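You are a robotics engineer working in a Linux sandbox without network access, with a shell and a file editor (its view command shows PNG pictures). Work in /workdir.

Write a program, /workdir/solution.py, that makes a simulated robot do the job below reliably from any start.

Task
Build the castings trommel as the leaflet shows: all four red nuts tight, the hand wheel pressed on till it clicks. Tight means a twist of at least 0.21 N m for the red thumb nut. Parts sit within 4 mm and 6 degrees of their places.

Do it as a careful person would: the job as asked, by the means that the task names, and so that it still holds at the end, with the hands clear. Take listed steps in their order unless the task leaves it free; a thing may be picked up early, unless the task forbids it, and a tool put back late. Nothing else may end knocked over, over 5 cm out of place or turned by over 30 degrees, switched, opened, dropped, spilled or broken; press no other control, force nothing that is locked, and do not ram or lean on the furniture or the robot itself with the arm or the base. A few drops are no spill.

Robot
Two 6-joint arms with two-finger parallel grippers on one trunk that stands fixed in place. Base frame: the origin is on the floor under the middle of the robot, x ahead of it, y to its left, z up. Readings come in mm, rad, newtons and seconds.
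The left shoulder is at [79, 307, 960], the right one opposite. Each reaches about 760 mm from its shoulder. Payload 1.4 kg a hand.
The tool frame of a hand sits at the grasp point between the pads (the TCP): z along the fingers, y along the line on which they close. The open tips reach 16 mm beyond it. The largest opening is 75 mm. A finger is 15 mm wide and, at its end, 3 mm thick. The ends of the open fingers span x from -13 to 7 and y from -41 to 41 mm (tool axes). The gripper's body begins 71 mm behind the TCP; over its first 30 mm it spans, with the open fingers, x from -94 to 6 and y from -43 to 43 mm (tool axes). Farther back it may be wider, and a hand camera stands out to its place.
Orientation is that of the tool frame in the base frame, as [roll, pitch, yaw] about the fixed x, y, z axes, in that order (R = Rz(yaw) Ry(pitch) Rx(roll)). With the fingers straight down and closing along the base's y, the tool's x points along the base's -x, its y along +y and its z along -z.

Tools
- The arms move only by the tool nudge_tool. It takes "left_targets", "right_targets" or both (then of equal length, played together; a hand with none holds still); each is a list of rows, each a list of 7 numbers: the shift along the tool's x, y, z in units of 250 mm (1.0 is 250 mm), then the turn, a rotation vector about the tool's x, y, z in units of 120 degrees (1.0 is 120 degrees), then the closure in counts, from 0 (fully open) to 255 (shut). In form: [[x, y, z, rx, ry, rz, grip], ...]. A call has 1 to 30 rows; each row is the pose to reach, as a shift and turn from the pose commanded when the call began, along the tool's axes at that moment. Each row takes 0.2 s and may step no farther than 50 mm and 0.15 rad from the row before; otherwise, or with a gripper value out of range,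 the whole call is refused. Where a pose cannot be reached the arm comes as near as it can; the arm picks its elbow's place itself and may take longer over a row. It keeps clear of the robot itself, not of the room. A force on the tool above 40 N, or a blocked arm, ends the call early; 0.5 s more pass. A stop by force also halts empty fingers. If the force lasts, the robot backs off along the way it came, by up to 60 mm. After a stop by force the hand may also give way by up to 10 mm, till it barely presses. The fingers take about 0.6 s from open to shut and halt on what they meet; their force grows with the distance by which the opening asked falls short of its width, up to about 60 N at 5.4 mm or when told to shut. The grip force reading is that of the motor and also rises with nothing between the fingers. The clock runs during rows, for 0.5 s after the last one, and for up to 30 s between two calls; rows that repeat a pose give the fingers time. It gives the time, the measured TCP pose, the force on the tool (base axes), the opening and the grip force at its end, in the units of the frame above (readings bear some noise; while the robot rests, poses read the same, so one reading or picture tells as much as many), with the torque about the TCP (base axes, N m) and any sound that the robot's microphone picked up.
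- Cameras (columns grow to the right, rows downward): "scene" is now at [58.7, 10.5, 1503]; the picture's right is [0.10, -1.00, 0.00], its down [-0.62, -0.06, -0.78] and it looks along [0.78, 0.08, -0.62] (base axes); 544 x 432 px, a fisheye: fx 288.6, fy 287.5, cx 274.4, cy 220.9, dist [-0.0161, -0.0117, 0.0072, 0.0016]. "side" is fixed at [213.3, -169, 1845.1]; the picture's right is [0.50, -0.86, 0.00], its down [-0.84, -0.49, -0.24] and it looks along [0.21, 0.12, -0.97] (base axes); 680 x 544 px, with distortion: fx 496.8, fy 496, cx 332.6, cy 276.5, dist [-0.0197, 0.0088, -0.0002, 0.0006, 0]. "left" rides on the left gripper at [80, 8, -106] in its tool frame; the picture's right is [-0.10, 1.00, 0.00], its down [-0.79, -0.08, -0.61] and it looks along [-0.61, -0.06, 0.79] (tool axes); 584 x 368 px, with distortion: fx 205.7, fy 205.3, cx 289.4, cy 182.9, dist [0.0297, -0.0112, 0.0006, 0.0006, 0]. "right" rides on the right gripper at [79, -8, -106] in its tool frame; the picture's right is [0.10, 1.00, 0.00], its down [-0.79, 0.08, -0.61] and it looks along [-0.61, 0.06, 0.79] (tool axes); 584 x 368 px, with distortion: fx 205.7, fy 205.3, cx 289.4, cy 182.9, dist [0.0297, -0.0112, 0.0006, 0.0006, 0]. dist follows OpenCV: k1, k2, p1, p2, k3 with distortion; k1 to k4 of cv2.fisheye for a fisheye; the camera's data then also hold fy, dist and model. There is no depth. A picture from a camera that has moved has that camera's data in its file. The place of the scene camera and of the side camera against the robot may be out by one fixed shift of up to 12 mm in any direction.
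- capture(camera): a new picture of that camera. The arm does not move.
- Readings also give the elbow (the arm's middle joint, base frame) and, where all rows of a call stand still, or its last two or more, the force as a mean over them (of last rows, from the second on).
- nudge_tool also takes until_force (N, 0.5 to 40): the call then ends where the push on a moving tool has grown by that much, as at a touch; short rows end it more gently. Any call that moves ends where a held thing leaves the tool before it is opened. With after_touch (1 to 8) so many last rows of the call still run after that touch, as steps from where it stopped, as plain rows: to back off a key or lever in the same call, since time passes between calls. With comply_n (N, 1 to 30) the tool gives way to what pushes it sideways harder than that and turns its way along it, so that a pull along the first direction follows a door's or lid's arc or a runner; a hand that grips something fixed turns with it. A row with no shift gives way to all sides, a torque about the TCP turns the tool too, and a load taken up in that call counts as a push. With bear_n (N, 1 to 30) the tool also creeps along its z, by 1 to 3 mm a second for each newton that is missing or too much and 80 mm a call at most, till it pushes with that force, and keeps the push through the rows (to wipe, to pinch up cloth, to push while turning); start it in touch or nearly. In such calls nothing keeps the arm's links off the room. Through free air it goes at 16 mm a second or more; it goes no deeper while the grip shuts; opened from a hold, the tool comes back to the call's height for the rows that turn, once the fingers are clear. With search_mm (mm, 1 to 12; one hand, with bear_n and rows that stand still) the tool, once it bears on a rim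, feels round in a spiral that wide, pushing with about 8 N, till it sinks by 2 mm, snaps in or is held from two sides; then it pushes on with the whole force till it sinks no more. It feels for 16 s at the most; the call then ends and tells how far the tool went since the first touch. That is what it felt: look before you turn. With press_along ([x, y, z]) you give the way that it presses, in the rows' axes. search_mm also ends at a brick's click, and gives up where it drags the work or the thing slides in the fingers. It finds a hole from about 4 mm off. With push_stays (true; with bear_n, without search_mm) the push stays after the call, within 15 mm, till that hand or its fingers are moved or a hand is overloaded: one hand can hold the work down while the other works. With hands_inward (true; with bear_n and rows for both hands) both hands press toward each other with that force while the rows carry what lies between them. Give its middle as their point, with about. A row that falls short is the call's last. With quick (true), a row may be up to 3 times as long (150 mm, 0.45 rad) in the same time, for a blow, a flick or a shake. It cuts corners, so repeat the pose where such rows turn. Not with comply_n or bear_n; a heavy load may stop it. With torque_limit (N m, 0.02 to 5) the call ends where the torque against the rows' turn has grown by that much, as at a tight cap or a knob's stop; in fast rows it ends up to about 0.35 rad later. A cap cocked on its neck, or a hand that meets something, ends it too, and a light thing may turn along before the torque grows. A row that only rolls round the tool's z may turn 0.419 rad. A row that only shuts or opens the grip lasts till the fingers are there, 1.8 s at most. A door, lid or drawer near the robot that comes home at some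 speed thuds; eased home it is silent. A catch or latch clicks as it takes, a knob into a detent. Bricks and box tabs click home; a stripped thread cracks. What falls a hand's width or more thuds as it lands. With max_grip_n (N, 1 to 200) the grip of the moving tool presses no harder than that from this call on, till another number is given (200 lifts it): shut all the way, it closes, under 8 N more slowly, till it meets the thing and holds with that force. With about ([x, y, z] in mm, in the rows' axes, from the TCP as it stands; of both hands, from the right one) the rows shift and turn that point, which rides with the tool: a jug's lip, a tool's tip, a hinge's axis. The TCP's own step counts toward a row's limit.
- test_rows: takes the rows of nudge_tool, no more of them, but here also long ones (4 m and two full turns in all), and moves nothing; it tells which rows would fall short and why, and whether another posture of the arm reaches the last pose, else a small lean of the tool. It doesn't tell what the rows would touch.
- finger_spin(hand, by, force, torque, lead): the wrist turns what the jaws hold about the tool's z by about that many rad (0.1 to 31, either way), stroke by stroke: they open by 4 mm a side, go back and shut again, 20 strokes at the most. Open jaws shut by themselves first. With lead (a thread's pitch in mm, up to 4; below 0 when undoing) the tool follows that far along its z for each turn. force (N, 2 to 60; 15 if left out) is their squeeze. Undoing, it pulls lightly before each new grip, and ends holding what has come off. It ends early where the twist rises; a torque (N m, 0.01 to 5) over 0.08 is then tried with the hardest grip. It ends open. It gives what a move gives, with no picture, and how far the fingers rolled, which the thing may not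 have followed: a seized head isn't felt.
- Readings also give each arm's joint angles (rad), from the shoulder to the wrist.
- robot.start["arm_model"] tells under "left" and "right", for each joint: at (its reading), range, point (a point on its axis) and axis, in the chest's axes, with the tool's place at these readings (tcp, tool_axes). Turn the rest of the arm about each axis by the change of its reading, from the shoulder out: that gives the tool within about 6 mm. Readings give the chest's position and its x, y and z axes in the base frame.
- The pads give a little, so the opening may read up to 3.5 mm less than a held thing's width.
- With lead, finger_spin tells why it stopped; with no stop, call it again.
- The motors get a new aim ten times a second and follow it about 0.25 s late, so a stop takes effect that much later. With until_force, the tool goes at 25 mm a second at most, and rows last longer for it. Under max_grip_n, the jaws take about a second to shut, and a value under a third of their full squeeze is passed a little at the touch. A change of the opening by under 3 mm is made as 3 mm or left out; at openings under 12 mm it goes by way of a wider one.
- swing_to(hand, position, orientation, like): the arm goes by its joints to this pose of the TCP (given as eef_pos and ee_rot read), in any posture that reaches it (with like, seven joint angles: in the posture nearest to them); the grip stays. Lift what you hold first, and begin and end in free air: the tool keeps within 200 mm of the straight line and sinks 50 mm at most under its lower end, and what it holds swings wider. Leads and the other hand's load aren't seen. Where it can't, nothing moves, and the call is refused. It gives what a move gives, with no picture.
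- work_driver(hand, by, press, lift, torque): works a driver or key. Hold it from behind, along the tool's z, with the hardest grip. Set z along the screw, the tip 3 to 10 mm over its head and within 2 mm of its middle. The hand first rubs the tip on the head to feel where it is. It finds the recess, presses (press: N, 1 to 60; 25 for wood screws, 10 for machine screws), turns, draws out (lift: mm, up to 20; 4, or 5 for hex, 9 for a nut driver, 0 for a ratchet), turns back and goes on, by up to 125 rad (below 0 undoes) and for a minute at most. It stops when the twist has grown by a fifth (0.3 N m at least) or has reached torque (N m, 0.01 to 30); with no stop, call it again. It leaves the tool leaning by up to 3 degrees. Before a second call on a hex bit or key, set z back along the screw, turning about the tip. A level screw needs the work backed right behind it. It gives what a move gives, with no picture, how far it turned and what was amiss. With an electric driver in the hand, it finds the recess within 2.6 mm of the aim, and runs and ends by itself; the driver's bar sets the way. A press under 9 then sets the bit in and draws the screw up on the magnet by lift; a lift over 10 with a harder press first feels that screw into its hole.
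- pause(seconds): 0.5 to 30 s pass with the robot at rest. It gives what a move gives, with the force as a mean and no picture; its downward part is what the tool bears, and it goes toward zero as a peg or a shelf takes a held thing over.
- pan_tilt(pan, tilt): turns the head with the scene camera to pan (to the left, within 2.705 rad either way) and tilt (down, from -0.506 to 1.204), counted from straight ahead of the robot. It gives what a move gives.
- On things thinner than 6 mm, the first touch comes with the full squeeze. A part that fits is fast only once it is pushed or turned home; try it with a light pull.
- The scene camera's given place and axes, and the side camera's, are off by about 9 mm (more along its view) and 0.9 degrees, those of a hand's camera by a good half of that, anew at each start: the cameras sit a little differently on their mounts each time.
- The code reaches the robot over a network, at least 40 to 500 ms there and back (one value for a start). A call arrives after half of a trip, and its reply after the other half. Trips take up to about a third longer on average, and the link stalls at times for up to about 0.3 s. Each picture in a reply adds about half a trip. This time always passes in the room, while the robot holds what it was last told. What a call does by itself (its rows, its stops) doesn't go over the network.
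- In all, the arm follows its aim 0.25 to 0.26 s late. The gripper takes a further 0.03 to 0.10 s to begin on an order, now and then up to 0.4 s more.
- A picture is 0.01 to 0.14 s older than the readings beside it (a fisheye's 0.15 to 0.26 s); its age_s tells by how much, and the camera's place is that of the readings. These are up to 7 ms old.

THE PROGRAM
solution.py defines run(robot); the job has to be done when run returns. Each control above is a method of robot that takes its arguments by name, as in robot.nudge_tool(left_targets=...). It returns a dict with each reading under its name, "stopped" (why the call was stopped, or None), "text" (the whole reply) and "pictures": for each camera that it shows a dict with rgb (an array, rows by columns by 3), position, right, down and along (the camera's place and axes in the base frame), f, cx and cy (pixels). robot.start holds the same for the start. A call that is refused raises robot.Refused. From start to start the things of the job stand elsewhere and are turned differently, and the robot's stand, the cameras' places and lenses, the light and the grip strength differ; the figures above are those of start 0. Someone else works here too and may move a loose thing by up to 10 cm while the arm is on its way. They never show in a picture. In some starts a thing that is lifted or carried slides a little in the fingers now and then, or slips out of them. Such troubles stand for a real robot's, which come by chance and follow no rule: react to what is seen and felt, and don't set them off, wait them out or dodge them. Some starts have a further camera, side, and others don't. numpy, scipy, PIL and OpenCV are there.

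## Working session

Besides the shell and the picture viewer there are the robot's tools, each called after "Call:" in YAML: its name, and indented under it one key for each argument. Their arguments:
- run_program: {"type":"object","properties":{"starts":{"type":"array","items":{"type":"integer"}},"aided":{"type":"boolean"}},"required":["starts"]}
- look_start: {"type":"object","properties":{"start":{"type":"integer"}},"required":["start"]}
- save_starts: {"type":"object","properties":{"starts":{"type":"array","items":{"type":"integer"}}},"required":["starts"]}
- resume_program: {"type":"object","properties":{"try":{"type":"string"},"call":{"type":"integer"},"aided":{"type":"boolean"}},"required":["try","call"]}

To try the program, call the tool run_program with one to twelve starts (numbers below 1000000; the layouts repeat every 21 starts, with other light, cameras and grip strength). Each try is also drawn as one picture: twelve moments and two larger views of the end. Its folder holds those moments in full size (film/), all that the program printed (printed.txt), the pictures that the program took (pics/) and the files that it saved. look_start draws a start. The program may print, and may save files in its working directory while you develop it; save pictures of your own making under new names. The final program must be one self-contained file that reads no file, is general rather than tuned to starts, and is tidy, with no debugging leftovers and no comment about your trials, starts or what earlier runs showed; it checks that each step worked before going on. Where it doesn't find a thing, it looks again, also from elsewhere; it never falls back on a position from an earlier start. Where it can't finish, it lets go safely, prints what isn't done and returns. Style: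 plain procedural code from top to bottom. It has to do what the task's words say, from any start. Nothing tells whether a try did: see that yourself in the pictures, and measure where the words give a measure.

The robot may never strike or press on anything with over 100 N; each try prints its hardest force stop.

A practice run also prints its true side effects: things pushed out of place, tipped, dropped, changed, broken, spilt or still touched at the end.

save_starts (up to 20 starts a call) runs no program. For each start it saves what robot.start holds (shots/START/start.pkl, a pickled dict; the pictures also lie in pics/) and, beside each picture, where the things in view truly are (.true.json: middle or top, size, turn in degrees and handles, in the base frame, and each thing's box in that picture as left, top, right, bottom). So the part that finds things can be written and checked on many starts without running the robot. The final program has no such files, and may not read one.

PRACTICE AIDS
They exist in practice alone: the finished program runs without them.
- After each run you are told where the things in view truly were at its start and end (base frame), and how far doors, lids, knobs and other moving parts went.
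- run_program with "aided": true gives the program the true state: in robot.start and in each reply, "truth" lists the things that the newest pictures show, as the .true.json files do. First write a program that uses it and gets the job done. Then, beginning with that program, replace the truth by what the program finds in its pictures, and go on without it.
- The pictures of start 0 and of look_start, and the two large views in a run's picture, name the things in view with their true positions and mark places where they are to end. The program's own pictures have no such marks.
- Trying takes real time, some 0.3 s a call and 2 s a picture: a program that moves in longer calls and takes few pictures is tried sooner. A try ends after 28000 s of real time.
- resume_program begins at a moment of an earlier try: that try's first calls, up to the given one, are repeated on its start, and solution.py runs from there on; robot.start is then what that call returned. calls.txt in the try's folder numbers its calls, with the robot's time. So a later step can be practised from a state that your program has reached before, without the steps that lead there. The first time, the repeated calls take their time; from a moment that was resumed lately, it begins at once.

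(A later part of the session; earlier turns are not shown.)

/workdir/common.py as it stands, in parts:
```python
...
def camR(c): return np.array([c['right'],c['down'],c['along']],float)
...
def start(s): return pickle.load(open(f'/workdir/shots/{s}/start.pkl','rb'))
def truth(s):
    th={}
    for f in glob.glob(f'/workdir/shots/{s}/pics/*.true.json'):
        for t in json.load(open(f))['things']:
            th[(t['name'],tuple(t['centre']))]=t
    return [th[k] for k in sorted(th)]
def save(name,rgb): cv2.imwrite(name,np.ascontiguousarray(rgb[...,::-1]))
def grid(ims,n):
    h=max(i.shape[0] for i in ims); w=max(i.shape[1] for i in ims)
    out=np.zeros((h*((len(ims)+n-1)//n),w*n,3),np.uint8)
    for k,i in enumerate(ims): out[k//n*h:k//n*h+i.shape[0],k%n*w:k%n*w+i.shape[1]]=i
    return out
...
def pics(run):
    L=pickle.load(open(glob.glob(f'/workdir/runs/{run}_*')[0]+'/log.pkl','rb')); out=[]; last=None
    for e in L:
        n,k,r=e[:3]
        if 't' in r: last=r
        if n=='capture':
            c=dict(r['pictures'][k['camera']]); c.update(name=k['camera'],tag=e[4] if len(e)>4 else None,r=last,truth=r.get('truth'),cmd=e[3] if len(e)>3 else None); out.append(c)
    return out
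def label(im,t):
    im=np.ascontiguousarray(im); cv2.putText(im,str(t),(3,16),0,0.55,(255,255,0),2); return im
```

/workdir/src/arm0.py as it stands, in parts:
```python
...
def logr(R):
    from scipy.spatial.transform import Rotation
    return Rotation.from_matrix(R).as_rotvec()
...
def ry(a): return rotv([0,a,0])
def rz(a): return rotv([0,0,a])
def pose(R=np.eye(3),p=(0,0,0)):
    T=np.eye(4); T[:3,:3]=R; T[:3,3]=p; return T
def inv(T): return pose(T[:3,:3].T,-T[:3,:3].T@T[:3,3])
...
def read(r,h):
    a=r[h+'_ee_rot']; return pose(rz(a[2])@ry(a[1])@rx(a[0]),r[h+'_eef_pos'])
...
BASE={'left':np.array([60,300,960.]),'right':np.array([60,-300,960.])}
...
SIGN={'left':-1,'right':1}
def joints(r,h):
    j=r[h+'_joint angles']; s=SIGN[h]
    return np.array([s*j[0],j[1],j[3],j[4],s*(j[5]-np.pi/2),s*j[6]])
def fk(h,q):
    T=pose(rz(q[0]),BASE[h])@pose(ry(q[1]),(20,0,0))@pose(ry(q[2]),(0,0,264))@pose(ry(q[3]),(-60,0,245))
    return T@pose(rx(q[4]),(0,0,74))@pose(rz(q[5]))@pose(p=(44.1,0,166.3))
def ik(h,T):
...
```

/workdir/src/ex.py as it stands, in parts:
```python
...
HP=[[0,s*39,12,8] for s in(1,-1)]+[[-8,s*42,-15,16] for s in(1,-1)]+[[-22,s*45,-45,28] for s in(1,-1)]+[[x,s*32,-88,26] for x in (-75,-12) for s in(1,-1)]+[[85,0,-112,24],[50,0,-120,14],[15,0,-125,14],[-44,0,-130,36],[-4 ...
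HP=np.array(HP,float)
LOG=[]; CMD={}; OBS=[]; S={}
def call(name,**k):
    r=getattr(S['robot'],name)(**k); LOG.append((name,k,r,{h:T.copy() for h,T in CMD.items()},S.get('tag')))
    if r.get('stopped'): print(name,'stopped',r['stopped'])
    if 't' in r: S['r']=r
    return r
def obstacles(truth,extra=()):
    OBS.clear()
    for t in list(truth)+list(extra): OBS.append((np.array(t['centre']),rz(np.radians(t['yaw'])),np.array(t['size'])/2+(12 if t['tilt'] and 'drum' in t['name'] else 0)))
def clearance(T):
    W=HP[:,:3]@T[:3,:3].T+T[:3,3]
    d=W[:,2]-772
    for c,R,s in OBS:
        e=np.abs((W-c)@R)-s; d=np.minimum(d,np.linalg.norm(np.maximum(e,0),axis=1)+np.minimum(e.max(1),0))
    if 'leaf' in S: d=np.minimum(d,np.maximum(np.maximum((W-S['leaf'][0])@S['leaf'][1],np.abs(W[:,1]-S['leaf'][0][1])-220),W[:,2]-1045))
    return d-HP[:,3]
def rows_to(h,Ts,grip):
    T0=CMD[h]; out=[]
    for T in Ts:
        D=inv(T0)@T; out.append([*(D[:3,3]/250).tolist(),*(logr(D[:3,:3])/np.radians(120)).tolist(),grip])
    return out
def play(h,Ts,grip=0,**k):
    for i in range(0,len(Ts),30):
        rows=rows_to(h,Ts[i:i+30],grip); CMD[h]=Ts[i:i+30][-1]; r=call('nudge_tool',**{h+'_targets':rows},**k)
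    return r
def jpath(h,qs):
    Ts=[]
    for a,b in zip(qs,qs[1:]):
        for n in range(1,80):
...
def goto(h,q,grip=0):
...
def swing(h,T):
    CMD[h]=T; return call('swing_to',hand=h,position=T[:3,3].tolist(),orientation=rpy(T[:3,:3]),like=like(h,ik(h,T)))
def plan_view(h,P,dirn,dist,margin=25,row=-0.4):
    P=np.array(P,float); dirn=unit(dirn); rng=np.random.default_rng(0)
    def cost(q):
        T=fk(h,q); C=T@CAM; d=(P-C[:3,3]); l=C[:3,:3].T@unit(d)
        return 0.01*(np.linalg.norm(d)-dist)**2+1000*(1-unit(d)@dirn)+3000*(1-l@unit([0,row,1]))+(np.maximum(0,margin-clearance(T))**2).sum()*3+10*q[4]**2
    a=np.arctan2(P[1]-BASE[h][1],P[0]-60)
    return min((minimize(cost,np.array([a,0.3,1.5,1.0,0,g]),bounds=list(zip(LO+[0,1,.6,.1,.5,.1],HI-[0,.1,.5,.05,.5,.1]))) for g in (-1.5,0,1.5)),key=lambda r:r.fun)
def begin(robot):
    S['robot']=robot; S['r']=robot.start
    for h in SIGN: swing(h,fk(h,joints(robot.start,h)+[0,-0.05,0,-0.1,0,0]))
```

View /workdir/tmp/a.png

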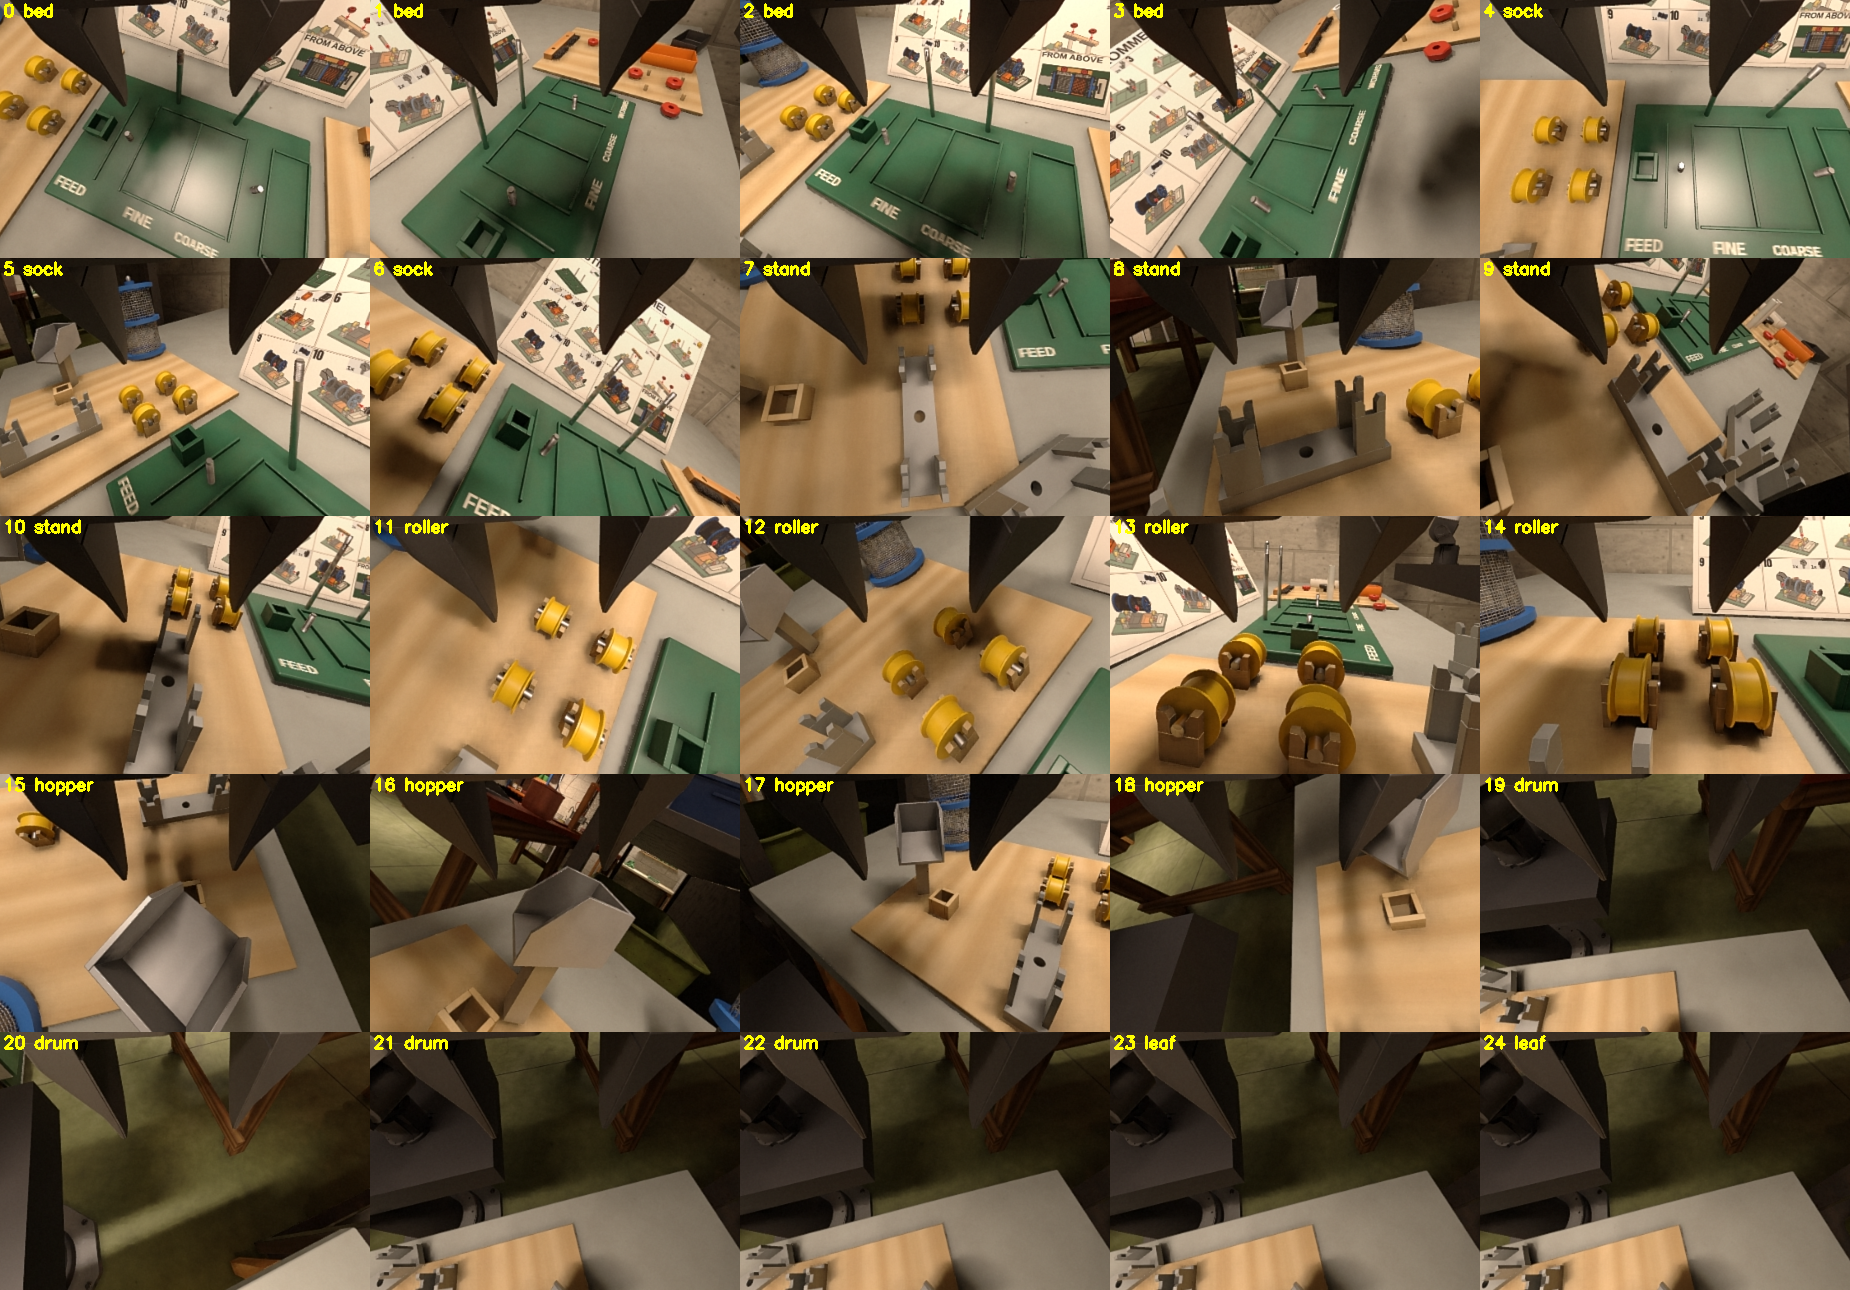

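View /workdir/tmp/b.png

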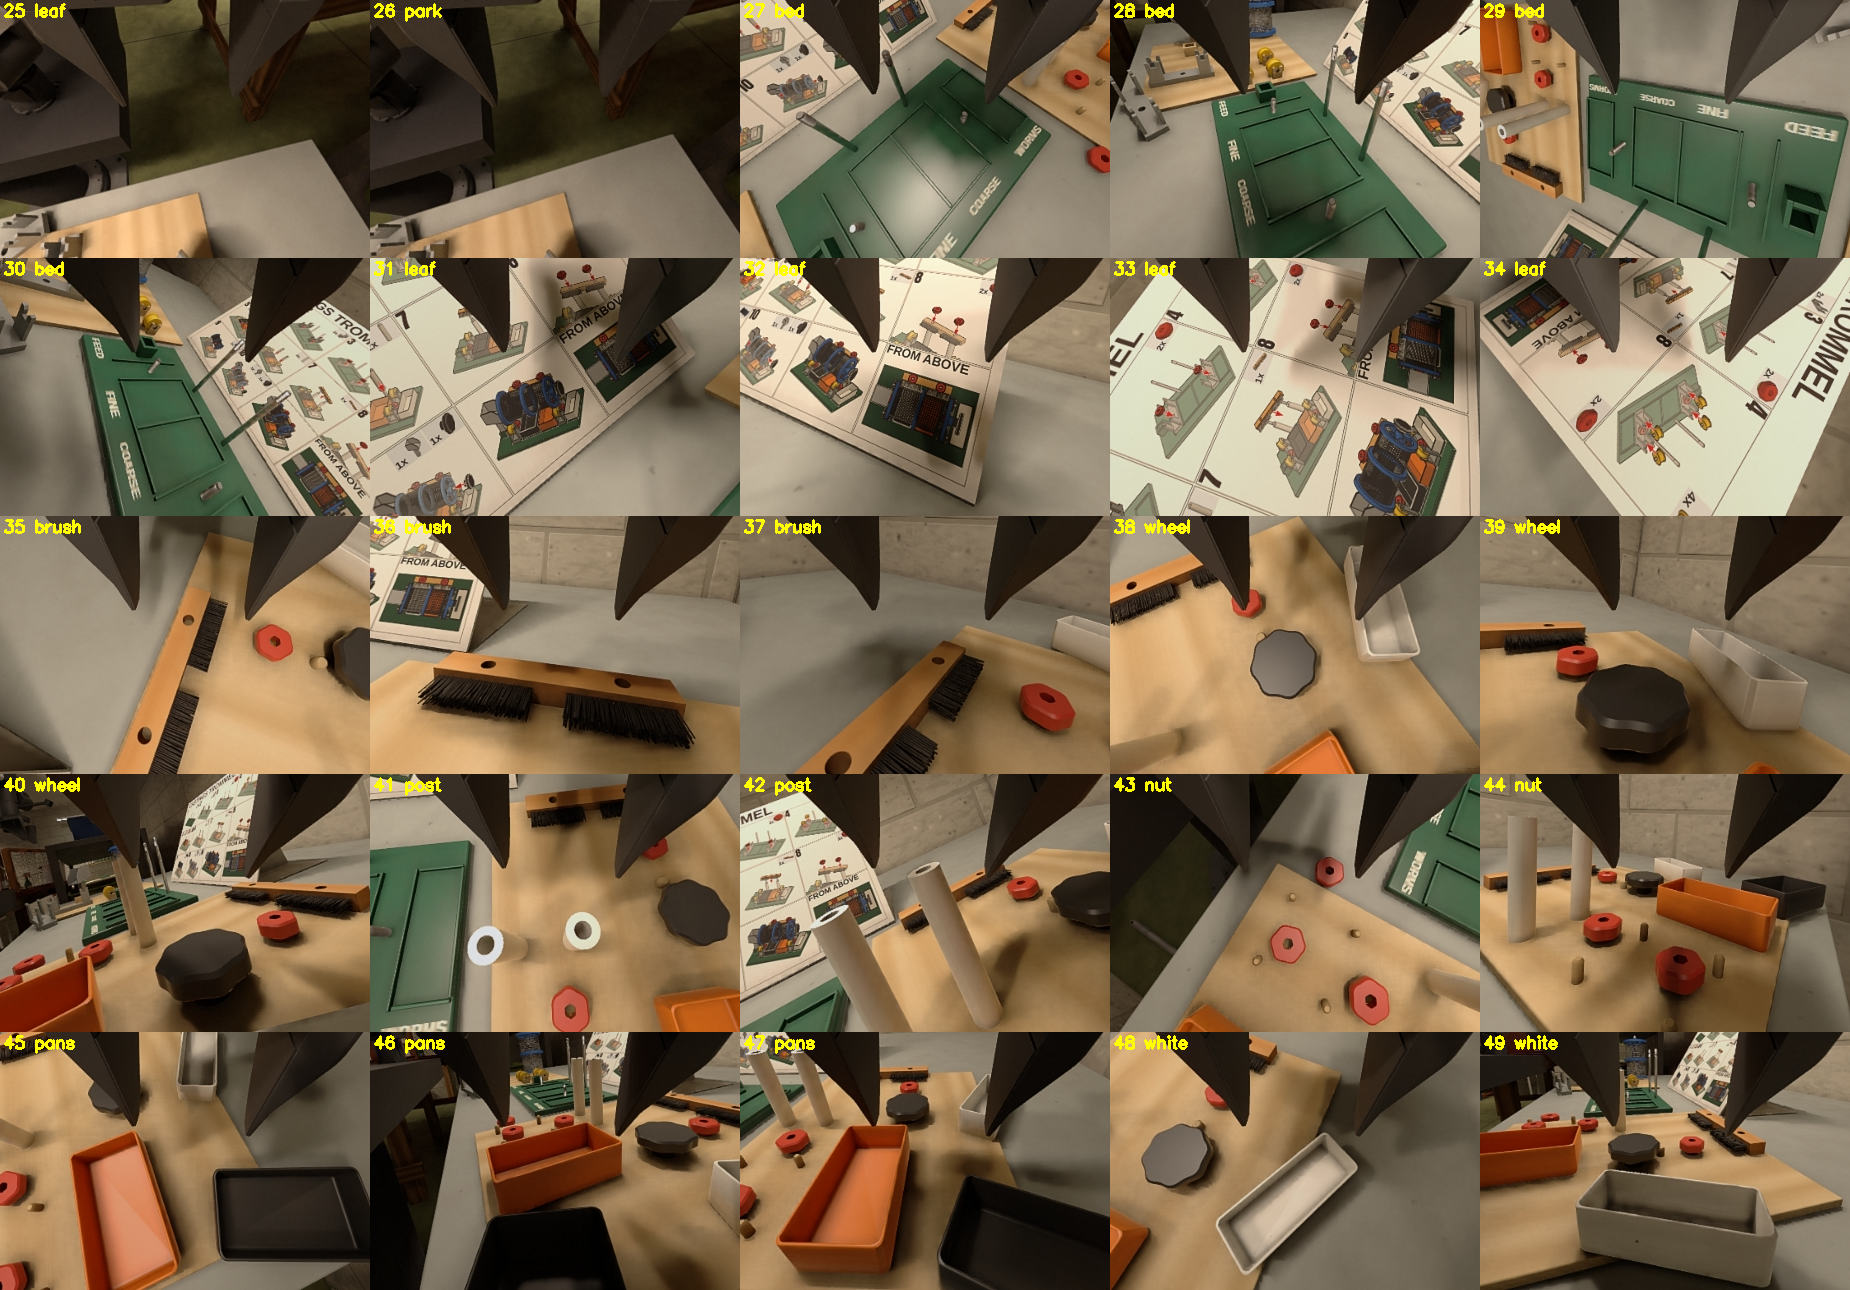

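```bash
cd /workdir; python3 -c "
from common import *
exec(open('src/arm0.py').read())
L=pickle.load(open('runs/004_start33/log.pkl','rb'))
std=set(L[0][2].keys())
for i,e in enumerate(L):
    r=e[2]
    if e[0]=='nudge_tool':
        h='left' if 'left_targets' in e[1] else 'right'
        ex={k:v for k,v in r.items() if k not in std and 'allow' not in k}
        D=inv(e[3][h])@read(r,h)
        if (ex or np.linalg.norm(D[:3,3])>15) and (i<44 or i>100): print(i,e[4],h,len(e[1][h+'_targets']),D[:3,3],logr(D[:3,:3]),ik(h,e[3][h]),str(ex)[:400])
P=pics('004')
def z(i,x0,y0,x1,y1,s,ang=0):
    im=P[i]['rgb'][::-1,::-1]; M=cv2.getRotationMatrix2D((110+(x0+x1)/2,110+(y0+y1)/2),ang,s); M[:,2]+=np.array([400,300])-[110+(x0+x1)/2,110+(y0+y1)/2]
    im=cv2.warpAffine(np.ascontiguousarray(im),M,(800,600),flags=cv2.INTER_CUBIC); return (255*(im/255.)**0.7).astype(np.uint8)
save('tmp/a.png',grid([z(32,120,100,240,210,6,10),z(31,110,100,230,200,6,-25),z(33,130,100,240,220,5,-70),z(31,0,190,130,270,5,-25)],2))
"
```

```text
38 hopper left 30 [-24.573 -76.202 -35.567] [-0.474  0.575 -1.575] [ 0.848 -0.214  2.516  0.394  0.717  1.805] {'left hand out of reach, approached as far as the arm can': "row 15 (row 15: the arm would meet the robot's body; short by 1.0 mm and 0.07 rad)"}
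39 hopper left 1 [-24.573 -76.202 -35.567] [-0.474  0.574 -1.577] [ 0.848 -0.214  2.516  0.394  0.717  1.805] {'left_mean force': [1.22, 0.28, 0.5], 'right_mean force': [0.18, 0.1, -0.08]}
41 hopper left 16 [ 80.036  15.448 -29.887] [-0.382  1.176 -1.217] [ 0.189 -0.145  2.554 -0.044 -0.514  0.301] {}
43 drum left 26 [-135.084  169.515 -102.988] [-0.151 -0.474 -0.747] [ 0.782  0.517  1.227  1.121  0.315 -1.626] {'left hand out of reach, approached as far as the arm can': 'row 15 (row 15: joint 6 at its end (1 is at the shoulder); short by 9.0 mm and 0.105 rad)'}
108 hand right 12 [ -3.385 -11.669  -9.455] [ 0.01  -0.009 -0.003] [ 0.611 -0.536  2.233  0.198 -0.495 -1.086] {}
109 hand left 12 [ 510.477  510.152 -243.966] [-0.692 -0.729 -2.949] [-0.726  0.393  1.199  1.008 -0.013 -0.022] {'left hand out of reach, approached as far as the arm can': "row 9 (row 9: the arm can't take that pose from this posture; short by 26.0 mm and 0.052 rad)", 'stops so far': '1, the hardest at 40 N', 'stopped in row 9 (left hand)': 'the force on the tool passed its limit at 40 N (the readings are from after the stop); the commanded pose is now the measured one'}
112 hand left 10 [ 661.401 -290.791 -245.379] [-0.947  0.376 -2.951] [-0.834  0.294  1.391  0.919 -0.069  1.085] {'stops so far': '1, the hardest at 40 N'}
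115 hand left 15 [ -12.356  721.829 -240.864] [-0.021 -0.966 -2.839] [-0.646  0.339  1.301  0.96   0.028 -0.754] {'left hand out of reach, approached as far as the arm can': 'row 14 (row 14: joint 6 at its end (1 is at the shoulder); short by 2.0 mm and 0.105 rad)', 'stops so far': '1, the hardest at 40 N'}
118 hand left 13 [ 721.812   -9.06  -245.413] [-0.987  0.024 -2.846] [-0.806  0.347  1.291  0.965 -0.055  0.709] {'stops so far': '1, the hardest at 40 N'}
```

View /workdir/tmp/a.png

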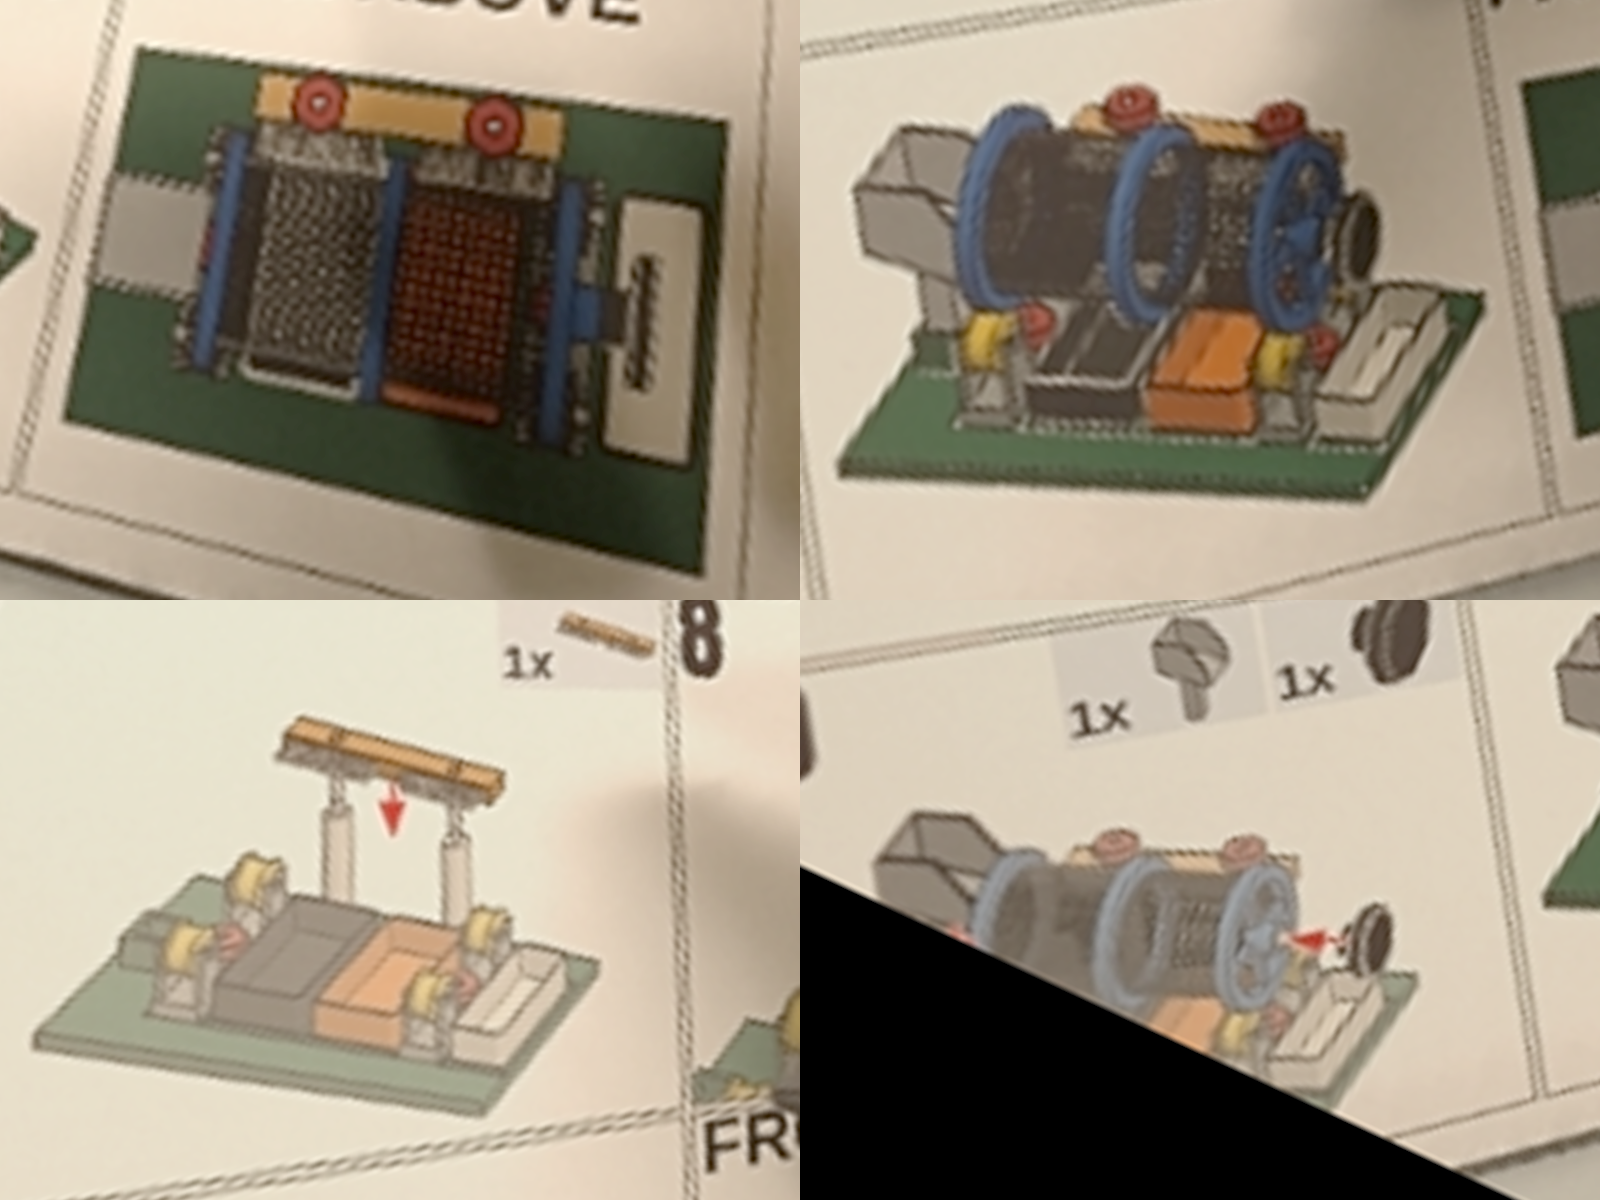

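```bash
cd /workdir
python3 -c "
from common import *
exec(open('src/arm0.py').read())
for h in ('left','right'):
  o=[]
  for s in range(40):
    st=start(s); c=st['pictures'][h]; M=inv(read(st,h))@pose(camR(c).T,c['position']); o.append(np.r_[M[:3,3],logr(M[:3,:3]),c['f'],c['cx'],c['cy']])
  print(np.mean(o,0),np.std(o,0))
ims=[]
for h in ('left','right'):
  a=np.array([start(s)['pictures'][h]['rgb'] for s in range(40)]).astype(float)
  ims.append((255*(a.mean(0)/255)**0.6).astype(np.uint8)[::-1,::-1])
P=pics('004')
ims+=[(255*(c['rgb'][::-1,::-1]/255)**0.6).astype(np.uint8) for c in P[-4:]]
save('tmp/a.png',grid(ims,3))
"
```

```text
[  79.557    7.792 -105.861   -0.496   -0.548    1.602  205.7    289.4    182.9  ] [0.285 0.332 0.197 0.001 0.001 0.001 0.    0.    0.   ]
[  79.555   -7.841 -106.941   -0.533   -0.484    1.416  205.7    289.4    182.9  ] [0.318 0.3   0.185 0.001 0.001 0.001 0.    0.    0.   ]
```

View /workdir/tmp/a.png

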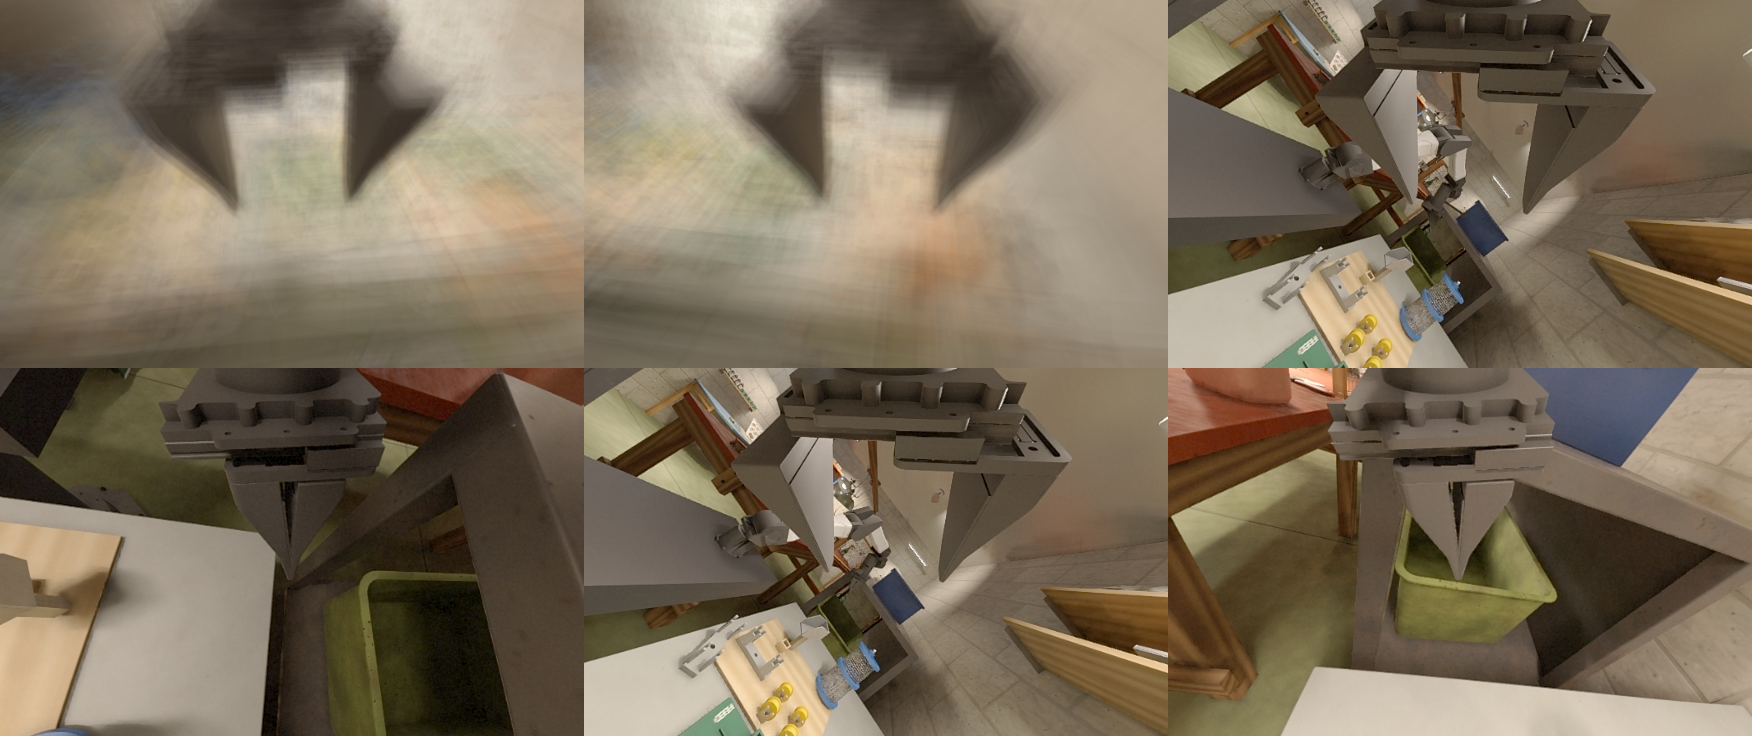

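```bash
cd /workdir; python3 - <<'EOF'
s=open('src/ex.py').read()
s=s.replace("""**{h+'_targets':rows},**k)
    return r""","""**{h+'_targets':rows},**k)
        if r['stopped']: CMD[h]=read(r,h); break
        if 'out of reach' in r['text']:
            print('short',S.get('tag'),[v for k,v in r.items() if 'reach' in k]); swing(h,read(r,h)); break
    return r""")
s=s.replace("    return d-HP[:,3]","""    for b in BASE.values(): d=np.minimum(d,np.hypot(W[:,0]-b[0],W[:,1]-b[1])-90)
    d=np.minimum(d,700-np.abs(W[:,1]))
    return d-HP[:,3]""")
open('src/ex.py','w').write(s)
EOF
cat > tmp/t.py <<'EOF'
import sys; sys.path.insert(0,'/workdir')
from common import *
exec(open('src/arm0.py').read()+open('src/ex.py').read())
extra=[dict(centre=[405,-290,770],yaw=0,tilt=0,size=[60,60,50])]
obstacles(truth(33),extra); S['leaf']=(np.array([600,65,742.]),np.array([-0.865,0.029,0.502]))
V=[]
def add(tag,h,P,az,el,dist,**k):
    az,el=np.radians([az,el]); r=plan_view(h,P,[np.cos(az)*np.cos(el),np.sin(az)*np.cos(el),-np.sin(el)],dist,**k)
    V.append((tag,h,np.round(r.x,3).tolist()))
for az,el,d in ((30,75,200),(80,30,190),(-10,35,190)): add('drum','left',(532,546,880),az,el,d)
add('drum','left',(532,556,940),40,35,100)
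add('drum','left',(532,556,940),70,10,100)
add('drum','left',(532,556,940),30,80,140)
add('drum','left',(532,546,790),60,25,150)
add('hopper','left',(343,488,830),130,15,130)
add('hopper','left',(343,488,830),70,15,130)
open('solution.py','w').write(open('src/arm0.py').read()+open('src/ex.py').read()+f'''
def run(robot):
  try:
    obstacles(robot.start['truth'],{extra}); S['leaf']=(np.array([600,65,742.]),np.array([-0.865,0.029,0.502]))
    begin(robot)
    goto('right',[-0.3,0.1,1.5,1.0,0,0])
    for tag,h,q in {V}:
        S['tag']=tag; goto(h,q); call('capture',camera=h)
    goto('left',[0.0,0.2,1.5,1.2,0,0])
    goto('right',ik('right',pose(ry(2.9),(520,-300,900))))
    S['tag']='id'; rng=np.random.default_rng(1)
    Q={{h:ik(h,CMD[h]) for h in SIGN}}
    for i in range(64):
        step=np.ones(6)*[0.004,0.004,0.004,0.008,0.008,0.008]*(1 if i<8 or 20<=i<32 else -1) if i<32 else rng.normal(size=6)*rng.choice([0,0.004,0.01,0.025],6)
        k={{}}
        for h in SIGN:
            Q[h]=Q[h]+step*[1,1,-1,1,1,1]; T=fk(h,Q[h]); k[h+'_targets']=rows_to(h,[T],0); CMD[h]=T
        call('nudge_tool',**k)
        if i%8==7: call('pause',seconds=1.5)
    S['tag']='finger'
    for g in (0,85,170,255,0):
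        call('nudge_tool',left_targets=[[0]*6+[g]],right_targets=[[0]*6+[g]])
        for h in SIGN: call('capture',camera=h)
    S['tag']='hand'
    goto('right',plan_view('right',(400,60,1080),(0.2,1,-0.1),240).x)
    for g,w in ((0,0),(1.2,0),(-0.8,255),(0.8,255)):
        goto('left',ik('left',pose(rz(-0.7)@ry(2.6)@rz(g),(400,40,1030))),w); call('capture',camera='right')
    goto('right',[-0.3,0.1,1.5,1.0,0,0])
    S['tag']='push'
    R=rz(-0.7)@ry(3.0)
    goto('left',ik('left',pose(R,(380,130,900))),255)
    play('left',[pose(R,(380+(439-380)*i/4,130+(100-130)*i/4,900-130*i/4)) for i in range(1,5)],255)
    call('capture',camera='left')
    r=play('left',[pose(R,(439,100,740))],255,until_force=12); print(r['text'][:300]); call('capture',camera='left')
    T=CMD['left']
    r=play('left',[pose(p=(-10*i,0,0))@T for i in range(1,10)],255,bear_n=8); print(r['text'][:300],r['text'][-500:]); call('capture',camera='left')
    T=CMD['left']
    play('left',[pose(p=(0,0,40*i))@T for i in range(1,4)],255)
  finally:
    pickle.dump(LOG,open('log.pkl','wb'))
''')
EOF
python3 tmp/t.py
```

```text
(no output)
```

Call:
run_program:
  starts: [33]
  aided: true

```text
start 33: the program ran to its end; ended at 167 s after 129 calls; force stops 0; side effects: none; picture: runs/005_start33/film.png
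truly, at the start (base frame, mm): trommel bed plate middle [439.0, 70.0, 810.0], turned -91.0 degrees; roller stand middle [250.0, 236.0, 775.0], turned -158.0 degrees; white brush post middle [409.0, -133.0, 796.0], turned -89.0 degrees; roller stand middle [310.0, 329.0, 775.0], turned -90.0 degrees; white brush post middle [410.0, -183.0, 796.0], turned -89.0 degrees; yellow roller middle [421.0, 270.0, 769.0], turned -90.0 degrees; yellow roller middle [421.0, 332.0, 769.0], turned -90.0 degrees; yellow roller middle [487.0, 270.0, 769.0], turned -90.0 degrees; yellow roller middle [487.0, 332.0, 769.0], turned -90.0 degrees; black catch pan middle [254.0, -389.0, 765.0], turned -21.0 degrees; orange catch pan middle [305.0, -270.0, 765.0], turned -89.0 degrees; white catch pan middle [430.0, -392.0, 765.0], turned -116.0 degrees; mesh brush middle [554.0, -229.0, 757.0], turned -89.0 degrees; mesh drum middle [532.0, 546.0, 849.0], turned -84.0 degrees; feed hopper middle [343.0, 488.0, 814.0], turned -141.0 degrees; red thumb nut middle [490.0, -282.0, 757.0], turned -42.0 degrees
truly, at the end (base frame, mm): trommel bed plate middle [439.0, 70.0, 810.0], turned -91.0 degrees; roller stand middle [250.0, 236.0, 775.0], turned -158.0 degrees; white brush post middle [409.0, -133.0, 796.0], turned -89.0 degrees; roller stand middle [310.0, 329.0, 775.0], turned -90.0 degrees; white brush post middle [410.0, -183.0, 796.0], turned -89.0 degrees; yellow roller middle [421.0, 270.0, 769.0], turned -90.0 degrees; yellow roller middle [421.0, 332.0, 769.0], turned -90.0 degrees; yellow roller middle [487.0, 270.0, 769.0], turned -90.0 degrees; yellow roller middle [487.0, 332.0, 769.0], turned -90.0 degrees; black catch pan middle [254.0, -389.0, 765.0], turned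 -21.0 degrees; orange catch pan middle [305.0, -270.0, 765.0], turned -89.0 degrees; white catch pan middle [430.0, -392.0, 765.0], turned -116.0 degrees; mesh brush middle [554.0, -229.0, 757.0], turned -89.0 degrees; mesh drum middle [532.0, 546.0, 849.0], turned -84.0 degrees; feed hopper middle [343.0, 488.0, 814.0], turned -141.0 degrees; red thumb nut middle [490.0, -282.0, 757.0], turned -42.0 degrees
nudge_tool stopped stopped in row 1 (left hand): the force on the tool changed by as much as was asked; the commanded pose now lies on the row's line, as far along as the tool got
t: 162.6
left_eef_pos: [437.7, 101.1, 773.4]
left_ee_rot: [3.14, 0.136, 2.437]
left_force: [-0.2, 0.0, 0.5]
left_ft_torque: [0.06, 0.06, 0.0]
left_width: 0.0
left_grasp_force: 36.5
left_joint angles: [0.496, 0.833, 0.0, 1.473, 0.702, 1.545, -0.208]
left_elbow: [249.1, 198.2, 1138.0]
right_eef_pos: [
t: 165.3
left_eef_pos: [411.0, 87.8, 774.3]
left_ee_rot: [3.025, 0.33, 2.43]
left_force: [7.1, -0.4, 8.6]
left_ft_torque: [0.14, -0.08, -0.03]
left_width: 0.0
left_grasp_force: 36.6
left_joint angles: [0.586, 0.627, 0.0, 1.868, 0.305, 1.646, -0.119]
left_elbow: [206.0, 202.9, 1173.9]
right_eef_pos:  1173.9]
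right_eef_pos: [423.0, -410.3, 1046.8]
right_ee_rot: [3.138, 0.546, 2.846]
right_force: [-0.2, 0.0, 0.1]
right_ft_torque: [0.03, -0.01, -0.02]
right_width: 74.6
right_grasp_force: 0.0
right_joint angles: [-0.297, 0.096, 0.0, 1.506, 0.993, 1.566, -0.002]
right_elbow: [103.0, -313.1, 1223.1]
left joints allow a turn about the tool's z of: [1.92, -2.269]
chest position: [-0.0, -0.0, 960.2]
chest axes: [[1.0, 0.0, 0.0001], [0.0, 1.0, 0.0], [-0.0001, 0.0, 1.0]]
head pan, tilt: [-0.159, 1.201]
```

```bash
cd /workdir; python3 -c "import matplotlib" ; cat >> common.py <<'EOF'
def plot(series,w=600,h=300,title='',line=True):
    im=np.full((h,w,3),255,np.uint8); cols=[(220,0,0),(0,0,220),(0,150,0),(200,120,0),(150,0,150),(0,150,150)]
    X=np.concatenate([np.asarray(s[0],float) for s in series]);Y=np.concatenate([np.asarray(s[1],float) for s in series])
    f=lambda x,y:(int(20+(x-X.min())/(np.ptp(X)+1e-9)*(w-30)),int(h-15-(y-Y.min())/(np.ptp(Y)+1e-9)*(h-35)))
    cv2.line(im,f(X.min(),0),f(X.max(),0),(180,180,180))
    for k,(x,y) in enumerate(series):
        p=[f(a,b) for a,b in zip(x,y)]
        for a in p: cv2.circle(im,a,2,cols[k%6],-1)
        if line:
            for a,b in zip(p,p[1:]): cv2.line(im,a,b,cols[k%6],1,cv2.LINE_AA)
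    cv2.putText(im,'%s y %.4g..%.4g x %.4g..%.4g'%(title,Y.min(),Y.max(),X.min(),X.max()),(5,14),0,0.45,(0,0,0),1,cv2.LINE_AA); return im
EOF
python3 -c "
from common import *
exec(open('src/arm0.py').read())
L=pickle.load(open('runs/005_start33/log.pkl','rb'))
E=[e for e in L if e[4]=='id']
ims=[]
for h in SIGN:
  q=np.array([ik(h,read(e[2],h)) for e in E]); c=np.array([ik(h,e[3][h]) for e in E]); n=np.arange(len(q))
  print(np.std(q-np.array([joints(e[2],h) for e in E]),0)*1000,np.mean(q-np.array([joints(e[2],h) for e in E]),0)*1000)
  for j in range(6): ims.append(plot([(n,1000*(c[:,j]-c[0,j])),(n,1000*(q[:,j]-c[0,j]))],title=h+str(j),h=250))
save('tmp/a.png',grid(ims,3))
P=pics('005')
save('tmp/b.png',grid([label((255*(c['rgb'][::-1,::-1]/255)**0.7).astype(np.uint8)[60:,60:520],i) for i,c in enumerate(P) if c['tag']!='finger'],4))
"
```

```text
[0.701 0.958 1.266 1.087 0.837 0.776] [ 0.168  0.276 -0.339  0.117 -0.023  0.108]
[0.592 1.309 1.922 1.495 0.792 0.949] [ 0.034  0.57  -0.933  0.446 -0.013  0.032]Traceback (most recent call last):
  File "<string>", line 1, in <module>
    import matplotlib
ModuleNotFoundError: No module named 'matplotlib'
```

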